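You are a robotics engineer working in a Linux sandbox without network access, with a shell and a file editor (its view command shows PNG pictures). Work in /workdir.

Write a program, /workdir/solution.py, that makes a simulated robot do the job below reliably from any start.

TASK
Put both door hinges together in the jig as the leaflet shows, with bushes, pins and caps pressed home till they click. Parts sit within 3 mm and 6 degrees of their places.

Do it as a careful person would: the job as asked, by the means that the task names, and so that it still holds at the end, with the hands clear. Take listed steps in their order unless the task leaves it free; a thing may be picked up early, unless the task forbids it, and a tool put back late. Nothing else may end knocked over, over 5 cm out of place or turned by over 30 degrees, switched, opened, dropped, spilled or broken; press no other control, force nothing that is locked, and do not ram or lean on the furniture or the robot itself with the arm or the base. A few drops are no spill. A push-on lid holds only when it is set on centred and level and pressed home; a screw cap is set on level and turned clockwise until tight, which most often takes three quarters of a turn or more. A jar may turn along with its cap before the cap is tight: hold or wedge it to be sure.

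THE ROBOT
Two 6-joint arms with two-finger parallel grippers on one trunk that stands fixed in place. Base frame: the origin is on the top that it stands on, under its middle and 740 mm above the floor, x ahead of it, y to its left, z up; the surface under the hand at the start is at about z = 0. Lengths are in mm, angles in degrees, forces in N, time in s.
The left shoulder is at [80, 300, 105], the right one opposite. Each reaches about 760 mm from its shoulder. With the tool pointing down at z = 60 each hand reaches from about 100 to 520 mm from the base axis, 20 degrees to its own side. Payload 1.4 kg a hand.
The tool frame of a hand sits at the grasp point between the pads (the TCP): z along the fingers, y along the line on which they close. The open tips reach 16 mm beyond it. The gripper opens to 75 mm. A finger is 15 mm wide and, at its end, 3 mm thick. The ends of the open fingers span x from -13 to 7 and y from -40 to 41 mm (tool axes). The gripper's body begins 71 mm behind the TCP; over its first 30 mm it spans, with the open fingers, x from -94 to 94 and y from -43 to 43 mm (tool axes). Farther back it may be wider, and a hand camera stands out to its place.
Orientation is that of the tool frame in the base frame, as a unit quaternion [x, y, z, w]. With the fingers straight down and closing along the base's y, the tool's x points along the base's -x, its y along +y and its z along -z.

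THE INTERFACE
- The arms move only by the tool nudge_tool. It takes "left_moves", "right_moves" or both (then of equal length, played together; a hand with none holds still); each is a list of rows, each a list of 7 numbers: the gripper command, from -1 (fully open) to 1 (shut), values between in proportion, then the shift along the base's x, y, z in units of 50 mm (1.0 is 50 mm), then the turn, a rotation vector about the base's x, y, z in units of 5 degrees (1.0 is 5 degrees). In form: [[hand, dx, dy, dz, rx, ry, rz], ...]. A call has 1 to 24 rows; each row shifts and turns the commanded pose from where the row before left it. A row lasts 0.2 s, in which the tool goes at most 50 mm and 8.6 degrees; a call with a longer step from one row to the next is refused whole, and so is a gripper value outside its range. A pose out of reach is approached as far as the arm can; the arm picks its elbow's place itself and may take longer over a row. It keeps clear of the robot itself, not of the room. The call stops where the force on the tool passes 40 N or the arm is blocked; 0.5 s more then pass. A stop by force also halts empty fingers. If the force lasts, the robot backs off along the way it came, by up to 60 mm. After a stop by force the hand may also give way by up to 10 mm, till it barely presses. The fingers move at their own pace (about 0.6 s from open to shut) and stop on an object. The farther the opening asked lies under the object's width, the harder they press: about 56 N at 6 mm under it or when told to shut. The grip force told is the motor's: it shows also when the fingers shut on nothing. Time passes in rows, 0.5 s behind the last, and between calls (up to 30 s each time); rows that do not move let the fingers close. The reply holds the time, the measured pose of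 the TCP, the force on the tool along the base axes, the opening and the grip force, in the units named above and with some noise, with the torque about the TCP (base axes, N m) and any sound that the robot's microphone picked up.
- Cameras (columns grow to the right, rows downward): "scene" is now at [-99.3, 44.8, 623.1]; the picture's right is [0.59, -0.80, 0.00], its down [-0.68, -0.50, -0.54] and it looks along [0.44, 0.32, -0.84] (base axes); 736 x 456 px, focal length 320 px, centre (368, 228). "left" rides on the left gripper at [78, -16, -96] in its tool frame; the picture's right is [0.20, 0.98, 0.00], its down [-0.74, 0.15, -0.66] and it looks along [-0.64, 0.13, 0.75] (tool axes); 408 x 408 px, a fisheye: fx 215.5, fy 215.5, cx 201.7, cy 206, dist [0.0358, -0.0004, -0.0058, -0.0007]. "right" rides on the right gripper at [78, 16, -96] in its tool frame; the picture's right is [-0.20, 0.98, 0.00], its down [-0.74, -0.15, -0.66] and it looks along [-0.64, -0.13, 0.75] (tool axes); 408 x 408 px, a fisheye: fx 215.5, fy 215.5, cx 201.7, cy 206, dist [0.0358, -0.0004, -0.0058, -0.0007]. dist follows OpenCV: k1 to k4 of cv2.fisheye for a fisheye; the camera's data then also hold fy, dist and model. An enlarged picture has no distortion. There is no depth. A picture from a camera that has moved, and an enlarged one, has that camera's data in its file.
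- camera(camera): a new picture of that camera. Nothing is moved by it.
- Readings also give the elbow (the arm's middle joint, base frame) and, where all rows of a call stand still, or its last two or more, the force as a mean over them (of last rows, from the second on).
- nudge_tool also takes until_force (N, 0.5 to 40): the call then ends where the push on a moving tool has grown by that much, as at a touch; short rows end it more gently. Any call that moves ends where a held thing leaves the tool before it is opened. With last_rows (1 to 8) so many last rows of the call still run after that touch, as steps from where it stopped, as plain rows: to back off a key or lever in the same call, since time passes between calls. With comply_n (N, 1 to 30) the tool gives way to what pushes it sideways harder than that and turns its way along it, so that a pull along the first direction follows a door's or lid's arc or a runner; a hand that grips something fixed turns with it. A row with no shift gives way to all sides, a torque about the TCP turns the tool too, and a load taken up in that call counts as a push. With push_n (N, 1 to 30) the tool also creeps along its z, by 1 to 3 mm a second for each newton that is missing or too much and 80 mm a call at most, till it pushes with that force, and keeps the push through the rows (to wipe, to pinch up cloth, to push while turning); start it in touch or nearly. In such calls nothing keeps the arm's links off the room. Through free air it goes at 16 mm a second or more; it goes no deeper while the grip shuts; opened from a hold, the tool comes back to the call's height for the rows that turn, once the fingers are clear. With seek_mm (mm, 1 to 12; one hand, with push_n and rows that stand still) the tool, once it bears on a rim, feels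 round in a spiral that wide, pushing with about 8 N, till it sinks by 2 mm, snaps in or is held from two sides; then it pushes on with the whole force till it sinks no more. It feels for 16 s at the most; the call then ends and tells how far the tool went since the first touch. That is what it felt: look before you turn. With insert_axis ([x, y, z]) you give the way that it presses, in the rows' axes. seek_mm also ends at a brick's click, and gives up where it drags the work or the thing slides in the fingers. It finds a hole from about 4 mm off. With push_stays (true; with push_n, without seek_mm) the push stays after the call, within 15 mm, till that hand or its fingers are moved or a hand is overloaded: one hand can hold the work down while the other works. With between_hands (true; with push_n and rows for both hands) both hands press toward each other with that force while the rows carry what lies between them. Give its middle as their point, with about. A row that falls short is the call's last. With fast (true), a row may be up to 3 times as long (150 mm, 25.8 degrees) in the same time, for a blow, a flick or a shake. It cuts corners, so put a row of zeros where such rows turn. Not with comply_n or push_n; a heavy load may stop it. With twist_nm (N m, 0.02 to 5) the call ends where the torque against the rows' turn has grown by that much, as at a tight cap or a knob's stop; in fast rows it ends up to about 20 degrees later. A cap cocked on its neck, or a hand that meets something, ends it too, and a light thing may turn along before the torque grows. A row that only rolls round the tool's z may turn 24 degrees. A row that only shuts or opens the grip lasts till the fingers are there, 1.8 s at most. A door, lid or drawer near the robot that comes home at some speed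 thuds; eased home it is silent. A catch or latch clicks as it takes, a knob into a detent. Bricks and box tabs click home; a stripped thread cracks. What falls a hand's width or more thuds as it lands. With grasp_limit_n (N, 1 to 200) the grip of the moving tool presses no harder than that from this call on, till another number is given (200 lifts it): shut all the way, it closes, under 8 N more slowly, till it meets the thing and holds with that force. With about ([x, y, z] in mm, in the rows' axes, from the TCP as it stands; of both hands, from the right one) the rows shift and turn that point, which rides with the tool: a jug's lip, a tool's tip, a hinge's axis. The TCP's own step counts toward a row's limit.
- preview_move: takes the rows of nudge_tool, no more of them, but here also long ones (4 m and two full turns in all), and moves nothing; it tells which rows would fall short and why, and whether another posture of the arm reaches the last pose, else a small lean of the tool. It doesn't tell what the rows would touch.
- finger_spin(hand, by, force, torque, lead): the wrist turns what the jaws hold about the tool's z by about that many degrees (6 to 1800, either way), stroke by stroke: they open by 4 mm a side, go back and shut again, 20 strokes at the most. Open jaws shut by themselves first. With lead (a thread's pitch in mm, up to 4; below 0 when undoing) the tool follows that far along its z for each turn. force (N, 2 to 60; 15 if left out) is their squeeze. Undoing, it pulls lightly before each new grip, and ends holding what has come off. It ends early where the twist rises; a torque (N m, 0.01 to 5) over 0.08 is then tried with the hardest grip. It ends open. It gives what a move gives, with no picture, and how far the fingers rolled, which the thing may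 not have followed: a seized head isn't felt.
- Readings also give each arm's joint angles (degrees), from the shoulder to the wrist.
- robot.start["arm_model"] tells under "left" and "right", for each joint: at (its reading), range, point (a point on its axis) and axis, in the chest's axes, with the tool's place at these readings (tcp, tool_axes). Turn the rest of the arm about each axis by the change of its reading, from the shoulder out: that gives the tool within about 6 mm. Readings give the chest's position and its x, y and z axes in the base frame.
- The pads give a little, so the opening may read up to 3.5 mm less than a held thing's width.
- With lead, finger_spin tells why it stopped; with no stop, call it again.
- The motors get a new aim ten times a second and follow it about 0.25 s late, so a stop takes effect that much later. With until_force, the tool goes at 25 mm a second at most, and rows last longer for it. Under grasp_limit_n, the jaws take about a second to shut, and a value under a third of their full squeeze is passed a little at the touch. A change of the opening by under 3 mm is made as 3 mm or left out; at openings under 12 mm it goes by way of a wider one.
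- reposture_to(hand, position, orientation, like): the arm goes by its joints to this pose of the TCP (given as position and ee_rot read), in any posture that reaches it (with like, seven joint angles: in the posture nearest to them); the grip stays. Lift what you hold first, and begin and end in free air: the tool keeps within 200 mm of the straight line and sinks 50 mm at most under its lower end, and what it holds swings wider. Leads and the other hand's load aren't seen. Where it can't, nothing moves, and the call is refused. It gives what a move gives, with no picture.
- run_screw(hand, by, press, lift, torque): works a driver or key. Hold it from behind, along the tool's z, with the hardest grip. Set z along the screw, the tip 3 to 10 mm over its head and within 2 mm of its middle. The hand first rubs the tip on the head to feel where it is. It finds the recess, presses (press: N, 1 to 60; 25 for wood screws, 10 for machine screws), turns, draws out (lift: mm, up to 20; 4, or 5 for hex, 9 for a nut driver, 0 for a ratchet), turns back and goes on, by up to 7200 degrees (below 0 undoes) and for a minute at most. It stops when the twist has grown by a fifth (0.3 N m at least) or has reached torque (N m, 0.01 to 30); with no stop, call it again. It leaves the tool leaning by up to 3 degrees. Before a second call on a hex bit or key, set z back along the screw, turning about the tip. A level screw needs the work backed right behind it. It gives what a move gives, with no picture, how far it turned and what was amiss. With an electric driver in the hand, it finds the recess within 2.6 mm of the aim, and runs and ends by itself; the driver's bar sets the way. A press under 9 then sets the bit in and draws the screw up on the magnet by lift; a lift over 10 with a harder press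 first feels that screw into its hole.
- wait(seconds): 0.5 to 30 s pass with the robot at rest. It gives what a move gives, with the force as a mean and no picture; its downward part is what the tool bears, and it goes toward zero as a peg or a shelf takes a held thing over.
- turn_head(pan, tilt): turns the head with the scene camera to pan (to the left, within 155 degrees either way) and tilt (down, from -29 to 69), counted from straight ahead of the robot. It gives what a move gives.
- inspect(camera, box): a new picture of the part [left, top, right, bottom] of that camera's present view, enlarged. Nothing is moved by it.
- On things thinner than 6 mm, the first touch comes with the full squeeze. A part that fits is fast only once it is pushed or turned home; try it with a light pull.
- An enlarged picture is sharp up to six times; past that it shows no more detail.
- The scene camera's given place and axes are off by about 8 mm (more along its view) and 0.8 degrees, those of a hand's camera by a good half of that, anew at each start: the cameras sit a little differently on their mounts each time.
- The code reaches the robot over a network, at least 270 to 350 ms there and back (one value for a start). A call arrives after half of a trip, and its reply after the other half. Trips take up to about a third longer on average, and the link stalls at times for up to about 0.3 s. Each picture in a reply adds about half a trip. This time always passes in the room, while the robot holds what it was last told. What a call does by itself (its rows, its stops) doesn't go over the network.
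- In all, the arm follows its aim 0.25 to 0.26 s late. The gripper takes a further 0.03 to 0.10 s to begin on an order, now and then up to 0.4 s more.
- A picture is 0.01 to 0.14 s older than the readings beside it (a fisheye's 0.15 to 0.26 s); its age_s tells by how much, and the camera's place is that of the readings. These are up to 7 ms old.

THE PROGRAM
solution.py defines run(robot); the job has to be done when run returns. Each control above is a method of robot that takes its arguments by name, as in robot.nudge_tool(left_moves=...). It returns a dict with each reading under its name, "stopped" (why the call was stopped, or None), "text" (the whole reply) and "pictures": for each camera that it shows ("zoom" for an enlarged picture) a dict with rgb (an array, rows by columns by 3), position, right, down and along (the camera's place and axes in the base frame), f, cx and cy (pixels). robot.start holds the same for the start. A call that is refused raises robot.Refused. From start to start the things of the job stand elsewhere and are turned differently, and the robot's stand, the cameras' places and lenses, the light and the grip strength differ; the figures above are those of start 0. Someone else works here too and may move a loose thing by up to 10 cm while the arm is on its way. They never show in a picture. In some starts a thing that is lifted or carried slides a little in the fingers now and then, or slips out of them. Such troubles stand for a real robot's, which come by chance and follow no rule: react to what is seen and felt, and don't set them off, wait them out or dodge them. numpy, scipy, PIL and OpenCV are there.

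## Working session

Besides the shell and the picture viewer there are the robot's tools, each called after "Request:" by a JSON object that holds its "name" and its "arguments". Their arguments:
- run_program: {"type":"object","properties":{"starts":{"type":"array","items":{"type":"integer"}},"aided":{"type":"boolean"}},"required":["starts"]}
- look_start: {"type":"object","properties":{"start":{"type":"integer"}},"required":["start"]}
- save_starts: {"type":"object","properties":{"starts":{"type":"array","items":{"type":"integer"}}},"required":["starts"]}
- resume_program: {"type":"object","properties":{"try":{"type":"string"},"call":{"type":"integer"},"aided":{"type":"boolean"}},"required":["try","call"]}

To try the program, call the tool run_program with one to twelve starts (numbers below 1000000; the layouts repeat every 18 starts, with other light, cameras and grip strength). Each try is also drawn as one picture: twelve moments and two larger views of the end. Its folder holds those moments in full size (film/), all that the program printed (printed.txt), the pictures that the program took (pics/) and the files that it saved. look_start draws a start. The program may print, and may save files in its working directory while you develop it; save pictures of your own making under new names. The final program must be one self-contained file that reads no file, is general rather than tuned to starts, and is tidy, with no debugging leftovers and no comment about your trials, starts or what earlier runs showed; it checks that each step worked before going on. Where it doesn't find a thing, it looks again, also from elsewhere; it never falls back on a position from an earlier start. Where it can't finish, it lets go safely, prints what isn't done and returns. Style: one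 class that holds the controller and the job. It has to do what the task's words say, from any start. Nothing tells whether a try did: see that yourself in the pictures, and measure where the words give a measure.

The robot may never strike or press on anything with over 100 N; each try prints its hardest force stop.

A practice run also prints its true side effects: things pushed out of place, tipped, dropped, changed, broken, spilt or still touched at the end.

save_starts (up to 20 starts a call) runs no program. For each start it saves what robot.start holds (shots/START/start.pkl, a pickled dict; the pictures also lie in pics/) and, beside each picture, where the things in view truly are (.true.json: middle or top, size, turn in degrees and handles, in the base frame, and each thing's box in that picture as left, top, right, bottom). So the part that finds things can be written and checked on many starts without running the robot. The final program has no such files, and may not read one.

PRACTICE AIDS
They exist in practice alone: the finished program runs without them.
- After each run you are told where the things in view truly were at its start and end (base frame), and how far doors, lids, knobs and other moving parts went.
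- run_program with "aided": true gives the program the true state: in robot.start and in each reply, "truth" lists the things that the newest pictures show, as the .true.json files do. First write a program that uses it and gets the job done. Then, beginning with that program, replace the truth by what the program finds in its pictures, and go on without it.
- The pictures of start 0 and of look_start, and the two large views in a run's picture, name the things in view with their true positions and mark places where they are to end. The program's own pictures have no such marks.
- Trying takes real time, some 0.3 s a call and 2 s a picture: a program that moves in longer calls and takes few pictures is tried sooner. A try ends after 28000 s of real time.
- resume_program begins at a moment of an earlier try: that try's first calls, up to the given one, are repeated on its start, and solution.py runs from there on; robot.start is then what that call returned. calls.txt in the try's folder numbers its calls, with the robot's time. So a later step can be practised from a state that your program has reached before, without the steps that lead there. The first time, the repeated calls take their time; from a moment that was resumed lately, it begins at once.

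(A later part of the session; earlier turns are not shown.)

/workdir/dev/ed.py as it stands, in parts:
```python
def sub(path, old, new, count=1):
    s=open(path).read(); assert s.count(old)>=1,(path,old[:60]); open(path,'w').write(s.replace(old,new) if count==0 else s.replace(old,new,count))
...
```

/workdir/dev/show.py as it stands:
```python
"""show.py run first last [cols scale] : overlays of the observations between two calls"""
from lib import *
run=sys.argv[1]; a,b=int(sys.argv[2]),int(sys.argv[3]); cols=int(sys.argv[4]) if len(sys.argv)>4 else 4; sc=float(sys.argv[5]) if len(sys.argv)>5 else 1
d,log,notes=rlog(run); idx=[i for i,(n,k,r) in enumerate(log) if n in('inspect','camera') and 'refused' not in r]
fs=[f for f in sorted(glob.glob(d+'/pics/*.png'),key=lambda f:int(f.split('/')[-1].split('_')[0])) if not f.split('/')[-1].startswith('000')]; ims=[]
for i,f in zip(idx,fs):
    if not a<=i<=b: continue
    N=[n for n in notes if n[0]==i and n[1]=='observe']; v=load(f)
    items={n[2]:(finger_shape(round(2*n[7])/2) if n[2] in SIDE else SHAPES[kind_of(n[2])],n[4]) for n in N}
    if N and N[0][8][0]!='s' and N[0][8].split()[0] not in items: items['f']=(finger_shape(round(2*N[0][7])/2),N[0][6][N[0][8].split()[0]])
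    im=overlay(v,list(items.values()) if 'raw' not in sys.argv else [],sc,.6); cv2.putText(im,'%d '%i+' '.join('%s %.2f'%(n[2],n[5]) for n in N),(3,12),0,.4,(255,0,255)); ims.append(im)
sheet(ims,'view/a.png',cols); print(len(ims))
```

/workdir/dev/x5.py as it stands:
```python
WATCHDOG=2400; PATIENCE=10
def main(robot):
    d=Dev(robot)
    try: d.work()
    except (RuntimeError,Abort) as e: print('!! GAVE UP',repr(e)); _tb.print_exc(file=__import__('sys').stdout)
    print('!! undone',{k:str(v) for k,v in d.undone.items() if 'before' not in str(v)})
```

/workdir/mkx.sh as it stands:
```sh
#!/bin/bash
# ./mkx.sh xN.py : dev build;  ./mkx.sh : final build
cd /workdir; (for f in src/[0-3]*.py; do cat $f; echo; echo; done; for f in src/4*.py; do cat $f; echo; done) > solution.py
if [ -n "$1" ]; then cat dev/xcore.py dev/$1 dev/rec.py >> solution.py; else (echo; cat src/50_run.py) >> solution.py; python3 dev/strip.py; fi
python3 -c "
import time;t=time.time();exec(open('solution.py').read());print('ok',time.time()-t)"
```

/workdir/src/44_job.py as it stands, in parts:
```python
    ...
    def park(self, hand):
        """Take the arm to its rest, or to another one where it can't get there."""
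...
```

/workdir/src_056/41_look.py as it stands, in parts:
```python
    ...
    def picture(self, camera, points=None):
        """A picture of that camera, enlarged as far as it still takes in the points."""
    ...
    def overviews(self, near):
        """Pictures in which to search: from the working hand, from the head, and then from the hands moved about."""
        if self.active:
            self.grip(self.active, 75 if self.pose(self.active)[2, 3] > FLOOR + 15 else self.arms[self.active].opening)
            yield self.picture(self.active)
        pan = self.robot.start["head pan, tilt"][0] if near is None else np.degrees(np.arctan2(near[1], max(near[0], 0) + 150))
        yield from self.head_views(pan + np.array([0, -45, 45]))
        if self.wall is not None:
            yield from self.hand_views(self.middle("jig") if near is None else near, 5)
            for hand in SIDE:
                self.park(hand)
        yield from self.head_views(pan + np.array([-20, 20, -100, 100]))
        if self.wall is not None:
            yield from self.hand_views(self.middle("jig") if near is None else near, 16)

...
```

```bash
cd /workdir; awk '/^#38 !!/,/^#9[0-9] pick/' runs/057_start171/log.txt | cut -c1-120 | head -70; cd dev; python3 show.py 057_start171 36 62 5 0.6
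```

```text
#38 !! body 0 the body 0 slipped out
#41 seek body 0
   #42 see body 1    found 0.76 n 204 holes 0.42 surprise  2.6 [-1.17  5.25  1.08  0.18  0.37 -0.1 ]
   #42 see body 0    found 0.63 n 305 holes 0.41 surprise -1.0 [175.23 115.35  -0.87]
   #43 see body 0    found 0.56 n 234 holes 0.40 surprise -1.0 [197.88 176.47  13.88]
   #44 see body 0    found 0.44 n 166 holes 0.42 surprise -1.0 [  0.97 -74.34  50.69]
   #45 see body 0    found 0.27 n  21 holes 0.33 surprise -1.0 [ 437.04 -311.42   13.75]
   #46 see body 0    found 0.60 n 170 holes 0.07 surprise -1.0 [ 329.61 -358.38   11.37]
#48 seek body 0
   #49 see body 0    found 0.44 n 175 holes 0.34 surprise -1.0 [238.58 111.61  -4.13]
   #50 see body 0    found 0.51 n 254 holes 0.42 surprise -1.0 [120.26 223.96  90.2 ]
   #51 see body 0    found 0.22 n 284 holes 0.04 surprise -1.0 [ 225.76 -322.09   69.71]
   #52 see body 0    found 0.31 n 244 holes 0.23 surprise -1.0 [259.07 267.49  35.81]
   #53 see body 0    found 0.42 n 271 holes 0.07 surprise -1.0 [240.74 437.49  67.32]
#55 seek body 0
   #56 see body 0    found 0.46 n 135 holes 0.32 surprise -1.0 [190.82 165.7   33.2 ]
   #57 see body 0    found 0.34 n 150 holes 0.47 surprise -1.0 [272.49 286.08  19.94]
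   #58 see body 0    found 0.48 n 188 holes 0.36 surprise -1.0 [175.67 264.8   28.73]
   #59 see body 0    found 0.55 n 172 holes 0.37 surprise -1.0 [-73.91 127.69  13.92]
   #60 see body 0    found 0.18 n 196 holes 0.10 surprise -1.0 [ 318.24 -356.07   16.15]
#62 seek body 0
   #63 see body 0    found 0.35 n 239 holes 0.28 surprise -1.0 [234.15  68.87  27.14]
   #64 see body 0    found 0.76 n  57 holes 0.51 surprise -1.0 [258.48 265.27 -18.74]
   #65 see body 0    found 0.58 n  69 holes 0.33 surprise -1.0 [456.87 -32.48  22.8 ]
   #66 see body 0    found 0.60 n 157 holes 0.42 surprise -1.0 [163.74 223.48  43.55]
   #67 see body 0    found 0.56 n 182 holes 0.34 surprise -1.0 [242.34 410.64  26.74]
#70 seek body 0
   #71 see body 0    found 0.66 n 165 holes 0.42 surprise -1.0 [179.5  115.16   1.37]
   #72 see body 0    found 0.64 n  83 holes 0.54 surprise -1.0 [292.11 269.78  23.87]
   #73 see body 0    found 0.20 n 222 holes 0.15 surprise -1.0 [407.89 218.68   2.64]
   #74 see body 0    found 0.34 n 202 holes 0.17 surprise -1.0 [ 568.35 -273.64   19.98]
   #75 see body 0    found 0.11 n  67 holes 0.23 surprise -1.0 [ 353.54 -369.51   12.  ]
#78 seek body 0
   #79 see body 0    found 0.78 n  75 holes 0.33 surprise -1.0 [282.59 186.28   4.68]
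   #80 see body 0    found 0.24 n 120 holes 0.32 surprise -1.0 [433.82 201.54  27.52]
   #81 see body 0    found 0.00 n   0 holes 0.00 surprise -1.0 [ 255.9  -389.59   52.04]
   #82 see body 0    found 0.38 n 148 holes 0.12 surprise -1.0 [ 457.54 -310.45   28.42]
#85 seek body 0
   #86 see body 0    found 0.83 n 234 holes 0.70 surprise -1.0 [179.39 117.76  -0.72]
   #90 see body 0    found 0.68 n 293 holes 0.58 surprise -1.0 [177.06 114.14   0.55]
#90 pick body 0 left 11.318233214952546 6.1 [  0.   0. 180.]
19
```

View /workdir/view/a.png

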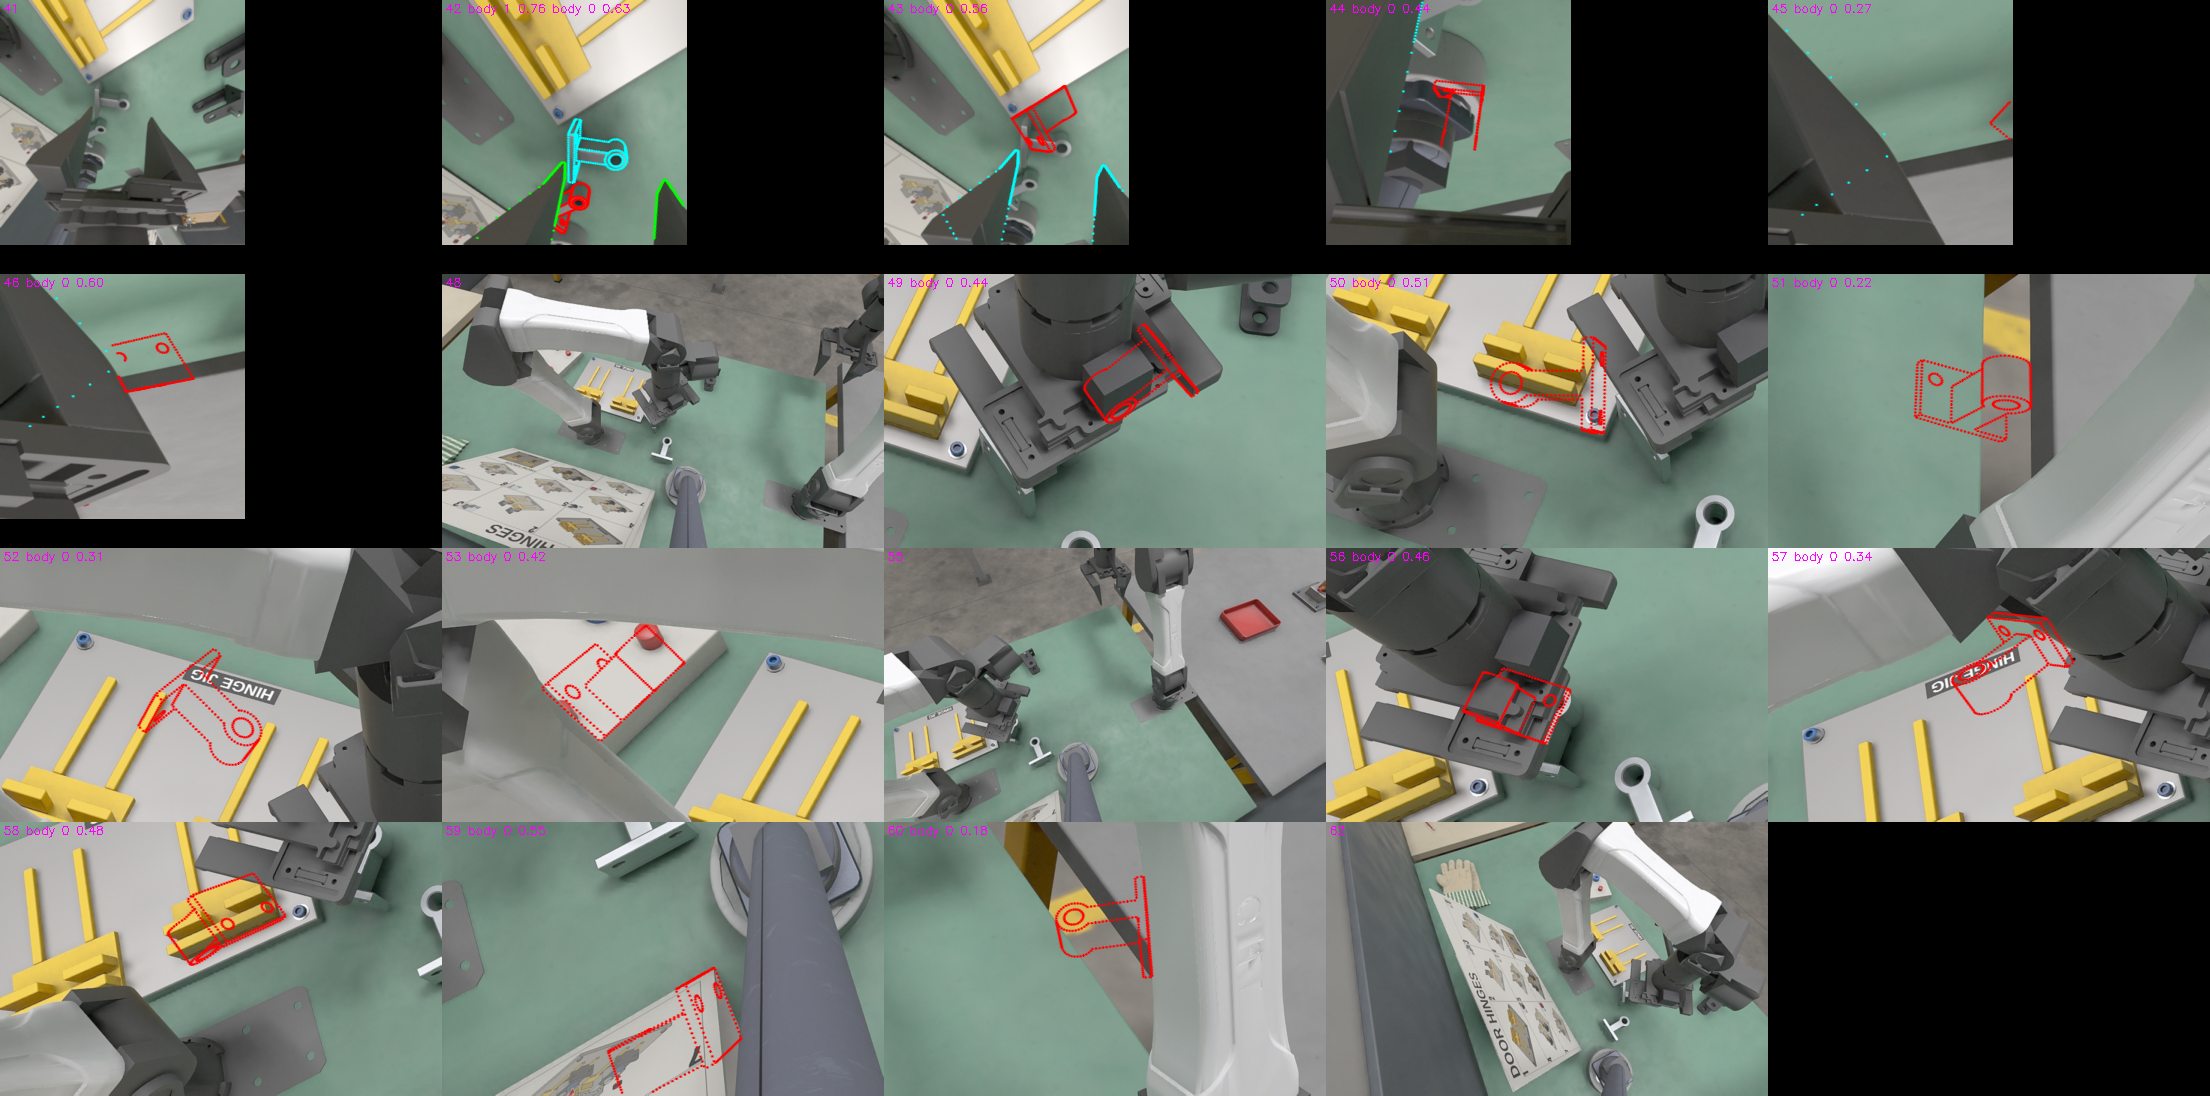

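```bash
cd /workdir; python3 - <<'E'
exec(open('dev/ed.py').read())
sub(L,'''            yield self.picture(self.active)
        pan =''','''            yield self.picture(self.active)
            with suppress(RuntimeError):
                self.park(self.active)
        pan =''')
sub(L,'''"""Pictures in which to search: from the working hand, from the head, and then from the hands moved about."""''','''"""Pictures to search: from the working hand, from the head with that arm out of the way, and from hands moved about."""''')
E
for d in runs/0[3-5]*; do if [ -f $d/log.txt ] && ! grep -q DROPPED $d/log.txt; then n=$(grep -c "!!.*slipped out" $d/log.txt); [ $n -gt 0 ] && echo -n "${d#runs/}:$n "; fi; done; echo; ./mkx.sh x5.py; awk 'length>128' src/41_look.py
```

```text
032_start31:1 039_start54:2 039_start57:2 039_start61:7 039_start63:1 041_start85:1 048_start100:2 048_start89:1 048_start92:1 048_start94:2 050_start102:2 050_start111:1 057_start171:2 057_start180:1 057_start181:1 
ok 0.551471471786499
```

Request:
{"name": "run_program", "arguments": {"starts": [146,171,180,181,54,57,61,63,100,94,111,85]}}

```text
start 146: the program ran to its end; ended at 620 s after 424 calls; force stops 0; side effects: none; picture: runs/058_start146/film.png
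truly, at the start (base frame, mm): body leaf middle [148.0, 76.0, 22.0], turned 85.0 degrees; forked door leaf middle [396.0, 112.0, 33.0], turned 108.0 degrees; stop roller middle [164.0, 547.0, 28.0], turned -125.0 degrees; body leaf middle [170.0, -59.0, 22.0], turned 73.0 degrees; forked door leaf middle [348.0, 30.0, 33.0], turned 90.0 degrees; stop roller middle [98.0, 593.0, 28.0], turned -125.0 degrees; hinge bush middle [193.0, 588.0, 36.0], turned -125.0 degrees; hinge pin middle [221.0, 629.0, 32.0], turned -125.0 degrees; roller cap middle [135.0, 506.0, 29.0], turned -125.0 degrees; hinge bush middle [127.0, 634.0, 36.0], turned -125.0 degrees; hinge pin middle [156.0, 675.0, 32.0], turned -125.0 degrees; roller cap middle [70.0, 552.0, 29.0], turned -125.0 degrees; hinge parts board middle [145.0, 591.0, 15.0], turned 55.0 degrees
truly, at the end (base frame, mm): body leaf middle [190.0, 360.0, 40.0], turned 90.0 degrees; forked door leaf middle [228.0, 360.0, 45.0], turned 90.0 degrees; stop roller middle [238.0, 240.0, 62.0], turned 169.0 degrees; body leaf middle [190.0, 240.0, 40.0], turned 90.0 degrees; forked door leaf middle [228.0, 240.0, 45.0], turned 90.0 degrees; stop roller middle [238.0, 360.0, 62.0], turned -158.0 degrees; hinge pin middle [210.0, 360.0, 40.0], turned 149.0 degrees; roller cap middle [238.0, 360.0, 75.0], turned 180.0 degrees; hinge pin middle [210.0, 240.0, 40.0], turned 174.0 degrees; roller cap middle [238.0, 240.0, 75.0], turned 150.0 degrees; hinge parts board middle [147.0, 591.0, 15.0], turned 55.0 degrees; leaflet middle [-133.0, 357.0, 133.0], turned 82.0 degrees; scrap tray middle [180.0, -730.0, 15.0], turned 87.0 degrees
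!! undone {}
real 579 s, cpu 87 s, 425 calls

start 171: the program ran to its end; ended at 606 s after 426 calls; force stops 0; side effects: none; picture: runs/058_start171/film.png
truly, at the start (base frame, mm): body leaf middle [81.0, 80.0, 22.0], turned 92.0 degrees; forked door leaf middle [366.0, 108.0, 33.0], turned 95.0 degrees; stop roller middle [301.0, 545.0, 28.0], turned -105.0 degrees; body leaf middle [199.0, 45.0, 22.0], turned 60.0 degrees; forked door leaf middle [344.0, 17.0, 33.0], turned 100.0 degrees; stop roller middle [224.0, 566.0, 28.0], turned -105.0 degrees; hinge bush middle [314.0, 594.0, 36.0], turned -105.0 degrees; hinge pin middle [327.0, 642.0, 32.0], turned -105.0 degrees; roller cap middle [289.0, 497.0, 29.0], turned -105.0 degrees; hinge bush middle [237.0, 614.0, 36.0], turned -105.0 degrees; hinge pin middle [250.0, 662.0, 32.0], turned -105.0 degrees; roller cap middle [211.0, 517.0, 29.0], turned -105.0 degrees; hinge parts board middle [269.0, 580.0, 15.0], turned 75.0 degrees
truly, at the end (base frame, mm): body leaf middle [190.0, 360.0, 40.0], turned 90.0 degrees; forked door leaf middle [228.0, 360.0, 45.0], turned 90.0 degrees; stop roller middle [238.0, 240.0, 62.0], turned -150.0 degrees; body leaf middle [190.0, 240.0, 40.0], turned 90.0 degrees; forked door leaf middle [228.0, 240.0, 45.0], turned 90.0 degrees; stop roller middle [238.0, 360.0, 62.0], turned -130.0 degrees; hinge bush middle [210.0, 360.0, 36.0], turned -97.0 degrees; hinge pin middle [210.0, 240.0, 40.0], turned -150.0 degrees; roller cap middle [238.0, 360.0, 75.0], turned -119.0 degrees; hinge pin middle [210.0, 360.0, 40.0], turned -120.0 degrees; roller cap middle [238.0, 240.0, 75.0], turned -171.0 degrees; work gloves middle [-149.0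, 762.0, 13.0], turned 82.0 degrees; hinge parts board middle [270.0, 579.0, 15.0], turned 75.0 degrees; leaflet middle [-137.0, 275.0, 133.0], turned 93.0 degrees
!! undone {}
real 560 s, cpu 80 s, 427 calls

start 180: the program ran to its end; ended at 588 s after 398 calls; force stops 0; side effects: none; picture: runs/058_start180/film.png
truly, at the start (base frame, mm): body leaf middle [82.0, 121.0, 22.0], turned 122.0 degrees; forked door leaf middle [346.0, 115.0, 33.0], turned 62.0 degrees; stop roller middle [347.0, 545.0, 28.0], turned -89.0 degrees; body leaf middle [136.0, -45.0, 22.0], turned 84.0 degrees; forked door leaf middle [344.0, -7.0, 33.0], turned 61.0 degrees; stop roller middle [267.0, 543.0, 28.0], turned -89.0 degrees; hinge bush middle [346.0, 595.0, 36.0], turned -89.0 degrees; hinge pin middle [345.0, 645.0, 32.0], turned -89.0 degrees; roller cap middle [349.0, 495.0, 29.0], turned -89.0 degrees; hinge bush middle [266.0, 593.0, 36.0], turned -89.0 degrees; hinge pin middle [265.0, 643.0, 32.0], turned -89.0 degrees; roller cap middle [269.0, 493.0, 29.0], turned -89.0 degrees; hinge parts board middle [307.0, 569.0, 15.0], turned 91.0 degrees
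truly, at the end (base frame, mm): body leaf middle [190.0, 240.0, 40.0], turned 90.0 degrees; forked door leaf middle [228.0, 240.0, 45.0], turned 90.0 degrees; stop roller middle [238.0, 360.0, 62.0], turned -1.0 degrees; body leaf middle [190.0, 360.0, 40.0], turned 90.0 degrees; forked door leaf middle [228.0, 360.0, 45.0], turned 90.0 degrees; stop roller middle [238.0, 240.0, 62.0], turned -120.0 degrees; hinge bush middle [210.0, 360.0, 36.0], turned -61.0 degrees; hinge pin middle [210.0, 240.0, 40.0], turned -132.0 degrees; roller cap middle [238.0, 360.0, 75.0], turned -80.0 degrees; hinge bush middle [210.0, 240.0, 36.0], turned -150.0 degrees; hinge pin middle [210.0, 360.0, 40.0], turned -101.0 degrees; roller cap middle [238.0, 240.0, 75.0], turned -130.0 degrees; work gloves middle [-149.0, 762.0, 13.0], turned 82.0 degrees; hinge parts board middle [307.0, 569.0, 15.0], turned 91.0 degrees; leaflet middle [-143.0, 291.0, 133.0], turned 87.0 degrees
!! undone {}
real 548 s, cpu 78 s, 399 calls

start 181: the program ran to its end; ended at 709 s after 464 calls; force stops 0; side effects: none; picture: runs/058_start181/film.png
truly, at the start (base frame, mm): body leaf middle [286.0, 191.0, 22.0], turned -93.0 degrees; forked door leaf middle [26.0, 162.0, 33.0], turned -68.0 degrees; stop roller middle [210.0, -361.0, 28.0], turned 120.0 degrees; body leaf middle [289.0, 295.0, 22.0], turned -125.0 degrees; forked door leaf middle [152.0, 156.0, 33.0], turned -55.0 degrees; stop roller middle [279.0, -320.0, 28.0], turned 120.0 degrees; hinge bush middle [235.0, -404.0, 36.0], turned 120.0 degrees; hinge pin middle [260.0, -447.0, 32.0], turned 120.0 degrees; roller cap middle [185.0, -317.0, 29.0], turned 120.0 degrees; hinge bush middle [304.0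, -364.0, 36.0], turned 120.0 degrees; hinge pin middle [329.0, -407.0, 32.0], turned 120.0 degrees; roller cap middle [254.0, -277.0, 29.0], turned 120.0 degrees; hinge parts board middle [257.0, -362.0, 15.0], turned -60.0 degrees; leaflet middle [510.0, -56.0, 133.0], turned -95.0 degrees; work gloves middle [549.0, -512.0, 13.0], turned -98.0 degrees
truly, at the end (base frame, mm): body leaf middle [210.0, -110.0, 40.0], turned -90.0 degrees; forked door leaf middle [172.0, 10.0, 45.0], turned -90.0 degrees; stop roller middle [162.0, -110.0, 62.0], turned -139.0 degrees; body leaf middle [210.0, 10.0, 40.0], turned -90.0 degrees; forked door leaf middle [172.0, -110.0, 45.0], turned -90.0 degrees; stop roller middle [162.0, 10.0, 62.0], turned 179.0 degrees; hinge pin middle [190.0, -110.0, 40.0], turned -161.0 degrees; roller cap middle [162.0, 10.0, 75.0], turned -30.0 degrees; hinge pin middle [190.0, 10.0, 40.0], turned -143.0 degrees; roller cap middle [162.0, -110.0, 76.0], turned -152.0 degrees
!! undone {}
real 618 s, cpu 93 s, 465 calls

start 54: the program ran to its end; ended at 1406 s after 680 calls; force stops 0; side effects: none; picture: runs/058_start54/film.png
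truly, at the start (base frame, mm): body leaf middle [82.0, 121.0, 22.0], turned 122.0 degrees; forked door leaf middle [346.0, 115.0, 33.0], turned 62.0 degrees; stop roller middle [347.0, 545.0, 28.0], turned -89.0 degrees; body leaf middle [136.0, -45.0, 22.0], turned 84.0 degrees; forked door leaf middle [344.0, -7.0, 33.0], turned 61.0 degrees; stop roller middle [267.0, 543.0, 28.0], turned -89.0 degrees; hinge bush middle [346.0, 595.0, 36.0], turned -89.0 degrees; hinge pin middle [345.0, 645.0, 32.0], turned -89.0 degrees; roller cap middle [349.0, 495.0, 29.0], turned -89.0 degrees; hinge bush middle [266.0, 593.0, 36.0], turned -89.0 degrees; hinge pin middle [265.0, 643.0, 32.0], turned -89.0 degrees; roller cap middle [269.0, 493.0, 29.0], turned -89.0 degrees; hinge parts board middle [307.0, 569.0, 15.0], turned 91.0 degrees
truly, at the end (base frame, mm): body leaf middle [190.0, 240.0, 40.0], turned 90.0 degrees; forked door leaf middle [228.0, 240.0, 45.0], turned 90.0 degrees; stop roller middle [238.0, 360.0, 62.0], turned -89.0 degrees; body leaf middle [190.0, 360.0, 40.0], turned 90.0 degrees; forked door leaf middle [228.0, 360.0, 45.0], turned 90.0 degrees; stop roller middle [238.0, 240.0, 62.0], turned -128.0 degrees; hinge bush middle [210.0, 360.0, 36.0], turned 33.0 degrees; hinge pin middle [210.0, 240.0, 40.0], turned -149.0 degrees; roller cap middle [238.0, 240.0, 75.0], turned -120.0 degrees; hinge bush middle [210.0, 240.0, 36.0], turned -148.0 degrees; hinge pin middle [210.0, 360.0, 40.0], turned -99.0 degrees; roller cap middle [238.0, 360.0, 75.0], turned -89.0 degrees; work gloves middle [-149.0, 762.0, 13.0], turned 82.0 degrees; hinge parts board middle [307.0, 569.0, 15.0], turned 91.0 degrees; scrap tray middle [180.0, -730.0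, 15.0], turned 87.0 degrees; leaflet middle [-143.0, 291.0, 133.0], turned 87.0 degrees
!! undone {}
real 1351 s, cpu 546 s, 681 calls

start 57: the program ran to its end; ended at 836 s after 567 calls; force stops 0; side effects: none; picture: runs/058_start57/film.png
truly, at the start (base frame, mm): body leaf middle [130.0, 27.0, 22.0], turned -47.0 degrees; forked door leaf middle [-114.0, -151.0, 33.0], turned -73.0 degrees; stop roller middle [289.0, -498.0, 28.0], turned 145.0 degrees; body leaf middle [44.0, 134.0, 22.0], turned -87.0 degrees; forked door leaf middle [-181.0, -50.0, 33.0], turned -23.0 degrees; stop roller middle [335.0, -432.0, 28.0], turned 145.0 degrees; hinge bush middle [330.0, -527.0, 36.0], turned 145.0 degrees; hinge pin middle [372.0, -555.0, 32.0], turned 145.0 degrees; roller cap middle [248.0, -470.0, 29.0], turned 145.0 degrees; hinge bush middle [376.0, -461.0, 36.0], turned 145.0 degrees; hinge pin middle [417.0, -489.0, 32.0], turned 145.0 degrees; roller cap middle [294.0, -404.0, 29.0], turned 145.0 degrees; hinge parts board middle [333.0, -479.0, 15.0], turned -35.0 degrees; leaflet middle [341.0, 90.0, 133.0], turned -37.0 degrees
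truly, at the end (base frame, mm): body leaf middle [226.0, -213.0, 40.0], turned -45.0 degrees; forked door leaf middle [115.0, -154.0, 45.0], turned -45.0 degrees; stop roller middle [192.0, -246.0, 62.0], turned -95.0 degrees; body leaf middle [141.0, -128.0, 40.0], turned -45.0 degrees; forked door leaf middle [199.0, -239.0, 45.0], turned -44.0 degrees; stop roller middle [108.0, -162.0, 62.0], turned -126.0 degrees; hinge pin middle [127.0, -142.0, 40.0], turned -117.0 degrees; roller cap middle [107.0, -162.0, 76.0], turned -116.0 degrees; hinge pin middle [212.0, -226.0, 40.0], turned 178.0 degrees; roller cap middle [192.0, -246.0, 75.0], turned 164.0 degrees; hinge parts board middle [333.0, -479.0, 15.0], turned -35.0 degrees; leaflet middle [341.0, 90.0, 133.0], turned -37.0 degrees
!! undone {}
real 712 s, cpu 121 s, 568 calls

start 61: the program ran to its end; ended at 592 s after 404 calls; force stops 0; side effects: none; picture: runs/058_start61/film.png
truly, at the start (base frame, mm): body leaf middle [139.0, 60.0, 22.0], turned 77.0 degrees; forked door leaf middle [315.0, 62.0, 33.0], turned 58.0 degrees; stop roller middle [186.0, 610.0, 28.0], turned -57.0 degrees; body leaf middle [196.0, -79.0, 22.0], turned 55.0 degrees; forked door leaf middle [297.0, -38.0, 33.0], turned 73.0 degrees; stop roller middle [119.0, 566.0, 28.0], turned -57.0 degrees; hinge bush middle [159.0, 652.0, 36.0], turned -57.0 degrees; hinge pin middle [132.0, 694.0, 32.0], turned -57.0 degrees; roller cap middle [213.0, 567.0, 29.0], turned -57.0 degrees; hinge bush middle [92.0, 608.0, 36.0], turned -57.0 degrees; hinge pin middle [65.0, 651.0, 32.0], turned -57.0 degrees; roller cap middle [146.0, 524.0, 29.0], turned -57.0 degrees; hinge parts board middle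 [139.0, 609.0, 15.0], turned 123.0 degrees
truly, at the end (base frame, mm): body leaf middle [190.0, 240.0, 40.0], turned 90.0 degrees; forked door leaf middle [228.0, 240.0, 45.0], turned 90.0 degrees; stop roller middle [238.0, 360.0, 62.0], turned -87.0 degrees; body leaf middle [190.0, 360.0, 40.0], turned 90.0 degrees; forked door leaf middle [228.0, 360.0, 45.0], turned 90.0 degrees; stop roller middle [238.0, 240.0, 62.0], turned -138.0 degrees; hinge pin middle [210.0, 240.0, 40.0], turned -136.0 degrees; roller cap middle [238.0, 240.0, 75.0], turned -138.0 degrees; hinge pin middle [210.0, 360.0, 40.0], turned -108.0 degrees; roller cap middle [238.0, 360.0, 75.0], turned -98.0 degrees; work gloves middle [-149.0, 762.0, 13.0], turned 82.0 degrees; hinge parts board middle [139.0, 609.0, 15.0], turned 123.0 degrees; scrap tray middle [180.0, -730.0, 15.0], turned 87.0 degrees; leaflet middle [-145.0, 291.0, 133.0], turned 87.0 degrees
!! undone {}
real 541 s, cpu 75 s, 405 calls

start 63: the program ran to its end; ended at 711 s after 466 calls; force stops 0; side effects: none; picture: runs/058_start63/film.png
truly, at the start (base frame, mm): body leaf middle [81.0, 80.0, 22.0], turned 92.0 degrees; forked door leaf middle [366.0, 108.0, 33.0], turned 95.0 degrees; stop roller middle [301.0, 545.0, 28.0], turned -105.0 degrees; body leaf middle [199.0, 45.0, 22.0], turned 60.0 degrees; forked door leaf middle [344.0, 17.0, 33.0], turned 100.0 degrees; stop roller middle [224.0, 566.0, 28.0], turned -105.0 degrees; hinge bush middle [314.0, 594.0, 36.0], turned -105.0 degrees; hinge pin middle [327.0, 642.0, 32.0], turned -105.0 degrees; roller cap middle [289.0, 497.0, 29.0], turned -105.0 degrees; hinge bush middle [237.0, 614.0, 36.0], turned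 -105.0 degrees; hinge pin middle [250.0, 662.0, 32.0], turned -105.0 degrees; roller cap middle [211.0, 517.0, 29.0], turned -105.0 degrees; hinge parts board middle [269.0, 580.0, 15.0], turned 75.0 degrees
truly, at the end (base frame, mm): body leaf middle [190.0, 240.0, 40.0], turned 90.0 degrees; forked door leaf middle [228.0, 360.0, 45.0], turned 90.0 degrees; stop roller middle [238.0, 239.0, 62.0], turned -146.0 degrees; body leaf middle [190.0, 360.0, 40.0], turned 90.0 degrees; forked door leaf middle [228.0, 240.0, 45.0], turned 90.0 degrees; stop roller middle [238.0, 360.0, 62.0], turned -130.0 degrees; hinge bush middle [210.0, 240.0, 36.0], turned -153.0 degrees; hinge pin middle [210.0, 240.0, 40.0], turned -166.0 degrees; roller cap middle [238.0, 360.0, 75.0], turned -118.0 degrees; hinge pin middle [210.0, 360.0, 40.0], turned -116.0 degrees; roller cap middle [238.0, 240.0, 75.0], turned -168.0 degrees; work gloves middle [-149.0, 762.0, 13.0], turned 82.0 degrees; hinge parts board middle [269.0, 580.0, 15.0], turned 75.0 degrees; leaflet middle [-137.0, 275.0, 133.0], turned 93.0 degrees
!! undone {}
real 611 s, cpu 93 s, 467 calls

start 100: the program ran to its end; ended at 1021 s after 651 calls; force stops 0; side effects: none; picture: runs/058_start100/film.png
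truly, at the start (base frame, mm): body leaf middle [114.0, 33.0, 22.0], turned -6.0 degrees; forked door leaf middle [-84.0, -102.0, 33.0], turned -20.0 degrees; stop roller middle [316.0, -465.0, 28.0], turned 160.0 degrees; body leaf middle [70.0, 140.0, 22.0], turned -48.0 degrees; forked door leaf middle [-146.0, 10.0, 33.0], turned -67.0 degrees; stop roller middle [343.0, -390.0, 28.0], turned 160.0 degrees; hinge bush middle [363.0, -482.0, 36.0], turned 160.0 degrees; hinge pin middle [410.0, -499.0, 32.0], turned 160.0 degrees; roller cap middle [269.0, -448.0, 29.0], turned 160.0 degrees; hinge bush middle [390.0, -407.0, 36.0], turned 160.0 degrees; hinge pin middle [437.0, -424.0, 32.0], turned 160.0 degrees; roller cap middle [296.0, -373.0, 29.0], turned 160.0 degrees; hinge parts board middle [353.0, -436.0, 15.0], turned -20.0 degrees; leaflet middle [420.0, 4.0, 133.0], turned -47.0 degrees
truly, at the end (base frame, mm): body leaf middle [226.0, -213.0, 40.0], turned -45.0 degrees; forked door leaf middle [199.0, -239.0, 45.0], turned -45.0 degrees; stop roller middle [192.0, -246.0, 62.0], turned -95.0 degrees; body leaf middle [141.0, -127.0, 40.0], turned -45.0 degrees; forked door leaf middle [114.0, -154.0, 45.0], turned -45.0 degrees; stop roller middle [108.0, -161.0, 62.0], turned -115.0 degrees; hinge pin middle [212.0, -226.0, 40.0], turned -155.0 degrees; roller cap middle [192.0, -246.0, 75.0], turned -175.0 degrees; hinge bush middle [212.0, -226.0, 36.0], turned -139.0 degrees; hinge pin middle [127.0, -141.0, 40.0], turned -135.0 degrees; roller cap middle [107.0, -161.0, 75.0], turned -125.0 degrees; leaflet middle [429.0, 7.0, 133.0], turned -50.0 degrees; hinge parts board middle [353.0, -438.0, 15.0], turned -20.0 degrees
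!! undone {}
real 853 s, cpu 174 s, 652 calls

start 94: the program ran to its end; ended at 640 s after 422 calls; force stops 0; side effects: none; picture: runs/058_start94/film.png
truly, at the start (base frame, mm): body leaf middle [302.0, -5.0, 22.0], turned -63.0 degrees; forked door leaf middle [104.0, 77.0, 33.0], turned -81.0 degrees; stop roller middle [147.0, -484.0, 28.0], turned 121.0 degrees; body leaf middle [299.0, 133.0, 22.0], turned -130.0 degrees; forked door leaf middle [147.0, 194.0, 33.0], turned -63.0 degrees; stop roller middle [216.0, -443.0, 28.0], turned 121.0 degrees; hinge bush middle [173.0, -527.0, 36.0], turned 121.0 degrees; hinge pin middle [199.0, -570.0, 32.0], turned 121.0 degrees; roller cap middle [122.0, -441.0, 29.0], turned 121.0 degrees; hinge bush middle [242.0, -486.0, 36.0], turned 121.0 degrees; hinge pin middle [267.0, -529.0, 32.0], turned 121.0 degrees; leaflet middle [532.0, -132.0, 133.0], turned -99.0 degrees; hinge parts board middle [194.0, -485.0, 15.0], turned -59.0 degrees; work gloves middle [549.0, -612.0, 13.0], turned -98.0 degrees
truly, at the end (base frame, mm): body leaf middle [210.0, -90.0, 40.0], turned -90.0 degrees; forked door leaf middle [172.0, -90.0, 45.0], turned -90.0 degrees; stop roller middle [162.0, -90.0, 62.0], turned -127.0 degrees; body leaf middle [210.0, -210.0, 40.0], turned -90.0 degrees; forked door leaf middle [172.0, -210.0, 45.0], turned -90.0 degrees; stop roller middle [162.0, -210.0, 62.0], turned -166.0 degrees; hinge pin middle [190.0, -210.0, 40.0], turned -168.0 degrees; roller cap middle [162.0, -90.0, 75.0], turned -89.0 degrees; hinge pin middle [190.0, -90.0, 40.0], turned -157.0 degrees; roller cap middle [162.0, -210.0, 75.0], turned -150.0 degrees
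!! undone {}
real 568 s, cpu 83 s, 423 calls

start 111: the program ran to its end; ended at 705 s after 491 calls; force stops 0; side effects: none; picture: runs/058_start111/film.png
truly, at the start (base frame, mm): body leaf middle [130.0, 27.0, 22.0], turned -47.0 degrees; forked door leaf middle [-114.0, -151.0, 33.0], turned -73.0 degrees; stop roller middle [289.0, -498.0, 28.0], turned 145.0 degrees; body leaf middle [44.0, 134.0, 22.0], turned -87.0 degrees; forked door leaf middle [-181.0, -50.0, 33.0], turned -23.0 degrees; stop roller middle [335.0, -432.0, 28.0], turned 145.0 degrees; hinge bush middle [330.0, -527.0, 36.0], turned 145.0 degrees; hinge pin middle [372.0, -555.0, 32.0], turned 145.0 degrees; roller cap middle [248.0, -470.0, 29.0], turned 145.0 degrees; hinge bush middle [376.0, -461.0, 36.0], turned 145.0 degrees; hinge pin middle [417.0, -489.0, 32.0], turned 145.0 degrees; roller cap middle [294.0, -404.0, 29.0], turned 145.0 degrees; hinge parts board middle [333.0, -479.0, 15.0], turned -35.0 degrees; leaflet middle [341.0, 90.0, 133.0], turned -37.0 degrees
truly, at the end (base frame, mm): body leaf middle [226.0, -212.0, 40.0], turned -45.0 degrees; forked door leaf middle [115.0, -154.0, 45.0], turned -45.0 degrees; stop roller middle [192.0, -246.0, 62.0], turned -113.0 degrees; body leaf middle [141.0, -128.0, 40.0], turned -45.0 degrees; forked door leaf middle [199.0, -239.0, 45.0], turned -45.0 degrees; stop roller middle [108.0, -162.0, 62.0], turned -142.0 degrees; hinge pin middle [128.0, -142.0, 40.0], turned -133.0 degrees; roller cap middle [192.0, -246.0, 75.0], turned -164.0 degrees; hinge pin middle [212.0, -226.0, 40.0], turned 176.0 degrees; roller cap middle [108.0, -161.0, 75.0], turned -144.0 degrees; hinge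 parts board middle [333.0, -479.0, 15.0], turned -35.0 degrees; leaflet middle [341.0, 90.0, 133.0], turned -37.0 degrees
!! undone {}
real 651 s, cpu 103 s, 492 calls

start 85: the program ran to its end; ended at 612 s after 403 calls; force stops 0; side effects: none; picture: runs/058_start85/film.png
truly, at the start (base frame, mm): body leaf middle [85.0, -476.0, 22.0], turned 111.0 degrees; forked door leaf middle [374.0, -377.0, 33.0], turned 61.0 degrees; stop roller middle [282.0, 28.0, 28.0], turned -88.0 degrees; body leaf middle [215.0, -462.0, 22.0], turned 94.0 degrees; forked door leaf middle [224.0, -563.0, 33.0], turned 76.0 degrees; stop roller middle [203.0, 25.0, 28.0], turned -88.0 degrees; hinge bush middle [281.0, 78.0, 36.0], turned -88.0 degrees; hinge pin middle [279.0, 128.0, 32.0], turned -88.0 degrees; roller cap middle [284.0, -22.0, 29.0], turned -88.0 degrees; hinge bush middle [201.0, 75.0, 36.0], turned -88.0 degrees; hinge pin middle [199.0, 125.0, 32.0], turned -88.0 degrees; roller cap middle [204.0, -25.0, 29.0], turned -88.0 degrees; hinge parts board middle [242.0, 52.0, 15.0], turned 92.0 degrees
truly, at the end (base frame, mm): body leaf middle [190.0, -310.0, 40.0], turned 90.0 degrees; forked door leaf middle [228.0, -190.0, 45.0], turned 89.0 degrees; stop roller middle [238.0, -190.0, 62.0], turned -16.0 degrees; body leaf middle [190.0, -190.0, 40.0], turned 90.0 degrees; forked door leaf middle [228.0, -310.0, 45.0], turned 90.0 degrees; stop roller middle [238.0, -310.0, 62.0], turned 171.0 degrees; hinge bush middle [210.0, -310.0, 36.0], turned 156.0 degrees; hinge pin middle [210.0, -310.0, 40.0], turned -177.0 degrees; roller cap middle [238.0, -310.0, 75.0], turned -159.0 degrees; hinge pin middle [210.0,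 -190.0, 40.0], turned -149.0 degrees; roller cap middle [238.0, -190.0, 75.0], turned -119.0 degrees
!! undone {}
real 562 s, cpu 80 s, 404 calls
```

```bash
cd /workdir; for s in 146 171 180 181 57 61 63 94 111 85; do echo -n "$s: "; grep -E "!!|FAILED|seek" runs/058_start$s/log.txt | grep -v undone | cut -c1-60 | tr '\n' ';' | cut -c1-300; echo; done; for s in 54 100; do echo "== $s"; grep -E "!!|FAILED|seek|pick|DONE (body|fork)" runs/058_start$s/log.txt | cut -c1-90 | head -48; done
```

```text
146: #317 !! roller 1 the roller 1 isn't where it was;#320 seek roller 1;

171: 
180: 
181: #254 !! unseen body 1 0;

57: #399 !! pin 1 the pin 1 slipped out;#402 seek pin 1;#411 seek pin 1;

61: 
63: #67 !! body 1 the body 1 slipped out;#70 seek body 1;

94: 
111: 
85: 
== 54
#8 pick body 0 left 10.397358334827572 6.1 [  0.   0. 180.]
#25 pick body 0 left 13.105464728363941 6.1 [  0.   0. 180.]
#39 !! body 0 the body 0 slipped out
#42 seek body 0
#43 pick body 0 right 1668.571826000654 25.8 [145.57 -84.04  25.67]
#49 pick body 0 right 124.751402410889 6.1 [  0. 140.   0.]
#56 !! body 0 the right hand met something
#57 pick body 0 right 124.79176028490022 6.1 [  0. 120.   0.]
#62 !! body 0 the body 0 isn't where it was
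#65 seek body 0
#74 seek body 0
#79 pick body 0 right 108.86964233489199 6.1 [  0. 140.   0.]
#89 !! body 0 the body 0 slipped out
#92 seek body 0
#101 seek body 0
#106 pick body 0 left 47.92217187608253 6.1 [-46.59   0.   173.87]
#132 pick body 0 left 12.446471419396794 6.1 [  0.   0. 180.]
#135 !! body 0 the body 0 isn't where it was
#138 seek body 0
#139 pick body 0 left 1573.969390456794 6.1 [173.87  -0.    46.59]
#142 !! body 0 the body 0 isn't where it was
#145 seek body 0
#146 pick body 0 left 134.33206695902652 6.1 [169.14  -0.    61.56]
#164 !! body 0 the body 0 slipped out
#167 seek body 0
#182 seek body 0
#189 pick body 0 left 1510.7868896447674 6.1 [  -0. -140.   -0.]
#209 pick body 0 right 48.82581330512659 6.1 [-46.59   0.   173.87]
#216 !! body 0 the body 0 isn't where it was
#219 seek body 0
#229 !! body 0 the body 0 can't be taken where it seems to lie
#232 seek body 0
#240 !! body 0 the body 0 can't be taken where it seems to lie
#240 FAILED body 0 patience ('body 0', RuntimeError("the body 0 can't be taken where it se
#241 pick body 1 left 25.342508660780965 16.0 [ -7.85  -7.85 -89.75]
#261 pick body 1 left 11.395733200336618 6.1 [0. 0. 0.]
#285 DONE body 1 777.3
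#287 seek body 0
#300 seek body 0
#305 pick body 0 left 59.261008692869765 6.1 [  0. -50.   0.]
#323 pick body 0 left 13.433432133489955 6.1 [  0.   0. 180.]
#354 DONE body 0 967.2
#354 pick bush 0 left 6.607091207802053 22 [ -0.65  -4.97 -14.99]
#393 pick bush 1 left 7.883148658212698 22 [  -0.   -0. -150.]
#430 pick fork 0 left 4.737541138517936 30.0 [ -3.93  -3.93 -89.94]
#453 DONE fork 0 1106.5
#453 pick fork 1 left 6.745667334854763 30.0 [ -3.93  -3.93 -89.94]
#485 DONE fork 1 1152.5
== 100
#16 pick body 0 right 9.924889131614856 16.0 [ 15.69 -15.69  89.  ]
#29 pick body 0 right 9.97101372229887 6.1 [0. 0. 0.]
#51 DONE body 0 74.8
#51 pick body 1 right 21.3841200164644 6.1 [ 23.49  -0.   178.46]
#66 !! body 1 the body 1 slipped out
#69 seek body 1
#70 pick body 1 right 1503.6257745597327 6.1 [  -0. -140.   -0.]
#91 pick body 1 right 115.19902344124046 6.1 [  -0. -110.   -0.]
#103 !! body 1 the body 1 slipped out
#106 seek body 1
#107 pick body 1 right 1536.6559372342733 6.1 [169.14  -0.    61.56]
#128 pick body 1 right 1494.0609009830105 6.1 [169.14  -0.    61.56]
#146 pick body 1 right 68.07230400607949 6.1 [ 0. 90.  0.]
#168 pick body 1 right 22.63750417134825 6.1 [ 0. 25.  0.]
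#194 DONE body 1 318.9
#194 pick bush 0 right 6.228999421502769 22 [ 0. -5.  0.]
#228 pick bush 1 right 6.538825937662936 22 [ -0.65  -4.97 -14.99]
#266 pick fork 1 right 54.22493722890251 30.0 [ -0.  -0. -90.]
#280 !! fork 1 the right arm finds no path
#287 !! fork 1 the right arm finds no path
#302 pick fork 1 right 35.37300168632831 8.0 [ 0.  0. 30.]
#325 pick body 0 right 26.24094159506268 6.1 [  0.   0. 180.]
#344 pick body 0 right 9.864448527260414 6.1 [  0.   0. 180.]
#371 pick body 1 right 9.610344018934684 6.1 [  0.   0. 180.]
#385 !! body 1 the body 1 slipped out
#388 seek body 1
#389 pick body 1 right 9.327945034871085 6.1 [  0.   0. 180.]
#417 DONE fork 0 689.4
#417 pick fork 1 right 41.36492287024992 8.0 [  0.   0. 120.]
#445 DONE fork 1 740.1
#445 pick pin 0 right 5.338675751217087 18 [  0. -10.   0.]
#481 pick pin 1 right 5.883924240055672 18 [ -1.31  -9.94 -14.96]
#521 pick roller 0 right 8.324327152980024 24 [0. 0. 0.]
#546 pick roller 1 right 9.150557501488898 24 [  0.   0. -15.]
#570 pick cap 0 right 8.664182664239263 16 [0. 0. 0.]
#608 pick cap 1 right 8.690985742658743 16 [  0.   0. -15.]
!! undone {}
```

```bash
cd /workdir; awk '/^#39 !!/,/^#106 pick/' runs/058_start54/log.txt | grep -v "see left\|see right\|see jig" | cut -c1-125 | head -50; cd dev; python3 show.py 058_start54 42 106 7 0.5
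```

```text
#39 !! body 0 the body 0 slipped out
#42 seek body 0
   #43 see body 0    found 0.58 n 248 holes 0.84 surprise -1.0 [101.08 132.92  35.26]
#43 pick body 0 right 1668.571826000654 25.8 [145.57 -84.04  25.67]
#49 pick body 0 right 124.751402410889 6.1 [  0. 140.   0.]
   #52 see body 0    found 0.54 n 248 holes 0.78 surprise 11.0 [ 22.07 -16.9    8.03   6.03   4.43   3.34]
   #54 see body 0    found 0.49 n 282 holes 0.55 surprise 21.8 [-0.23 -7.    0.11  0.21  0.24  0.96]
#55 settle [-0.25  3.2   9.32]
#56 settle [-0.29  3.56  9.35]
#56 !! body 0 the right hand met something
#57 pick body 0 right 124.79176028490022 6.1 [  0. 120.   0.]
   #60 see body 0    found 0.47 n 249 holes 0.63 surprise 20.9 [-6.84  2.5   0.81 -0.2  -0.74  0.84]
   #60 see body 0    found 0.51 n 282 holes 0.49 surprise 10.7 [-6.31  4.73  1.15  1.57  2.79 -2.82]
   #62 see body 0    found 0.44 n 188 holes 0.31 surprise  6.1 [-0.27  0.5   1.67 -0.54  0.43  0.14]
   #62 see body 0    found 0.45 n 205 holes 0.40 surprise  7.2 [ 5.54 -4.56  0.95 -1.29 -0.91  1.01]
#62 !! body 0 the body 0 isn't where it was
#65 seek body 0
   #66 see body 0    found 0.52 n 146 holes 0.33 surprise -1.0 [144.11 127.81  39.23]
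   #67 see body 0    found 0.56 n 246 holes 0.38 surprise -1.0 [ 84.51 181.1   55.61]
   #68 see body 0    found 0.66 n  80 holes 0.42 surprise -1.0 [182.43 145.12  27.71]
   #69 see body 0    found 0.44 n 206 holes 0.49 surprise -1.0 [184.38 204.7   53.36]
   #70 see body 0    found 0.47 n 275 holes 0.30 surprise -1.0 [151.11 206.36   8.97]
#74 seek body 0
   #75 see body 0    found 0.72 n 307 holes 0.72 surprise -1.0 [105.26 132.29   3.33]
   #79 see body 0    found 0.64 n 261 holes 0.60 surprise -1.0 [ 87.35 133.41  34.12]
#79 pick body 0 right 108.86964233489199 6.1 [  0. 140.   0.]
   #82 see body 0    found 0.51 n 248 holes 0.45 surprise 15.3 [ 7.94 -4.88 -4.29  1.13 -1.9   2.94]
   #82 see body 0    found 0.56 n 281 holes 0.53 surprise 10.8 [ 2.43 -7.91 -1.47  1.16 -1.38 -3.26]
   #84 see body 0    found 0.45 n 265 holes 0.60 surprise 16.9 [-1.43 -4.04 -0.88  0.05 -0.61  0.47]
#85 settle [1.96 1.96 2.75]
#86 settle [ 0.55 -0.69  1.14]
#87 gripped 6.6 [-0.62 -0.26  1.01  0.01  0.08  0.06]
#89 !! body 0 the body 0 slipped out
#92 seek body 0
   #93 see body 0    found 0.33 n 235 holes 0.44 surprise -1.0 [162.91 159.38  34.5 ]
   #94 see body 0    found 0.54 n 308 holes 0.54 surprise -1.0 [137.25 193.5   46.78]
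   #95 see body 0    found 0.46 n 285 holes 0.36 surprise -1.0 [172.91 217.13  17.05]
   #96 see body 0    found 0.54 n 233 holes 0.38 surprise -1.0 [-49.53 242.97  60.34]
   #97 see body 0    found 0.51 n 251 holes 0.26 surprise -1.0 [328.41 360.62  15.8 ]
#101 seek body 0
   #102 see body 0    found 0.79 n 276 holes 0.69 surprise -1.0 [158.83  70.77  16.51]
   #106 see body 0    found 0.64 n 233 holes 0.14 surprise -1.0 [182.91  61.87   8.17]
#106 pick body 0 left 47.92217187608253 6.1 [-46.59   0.   173.87]
29
```

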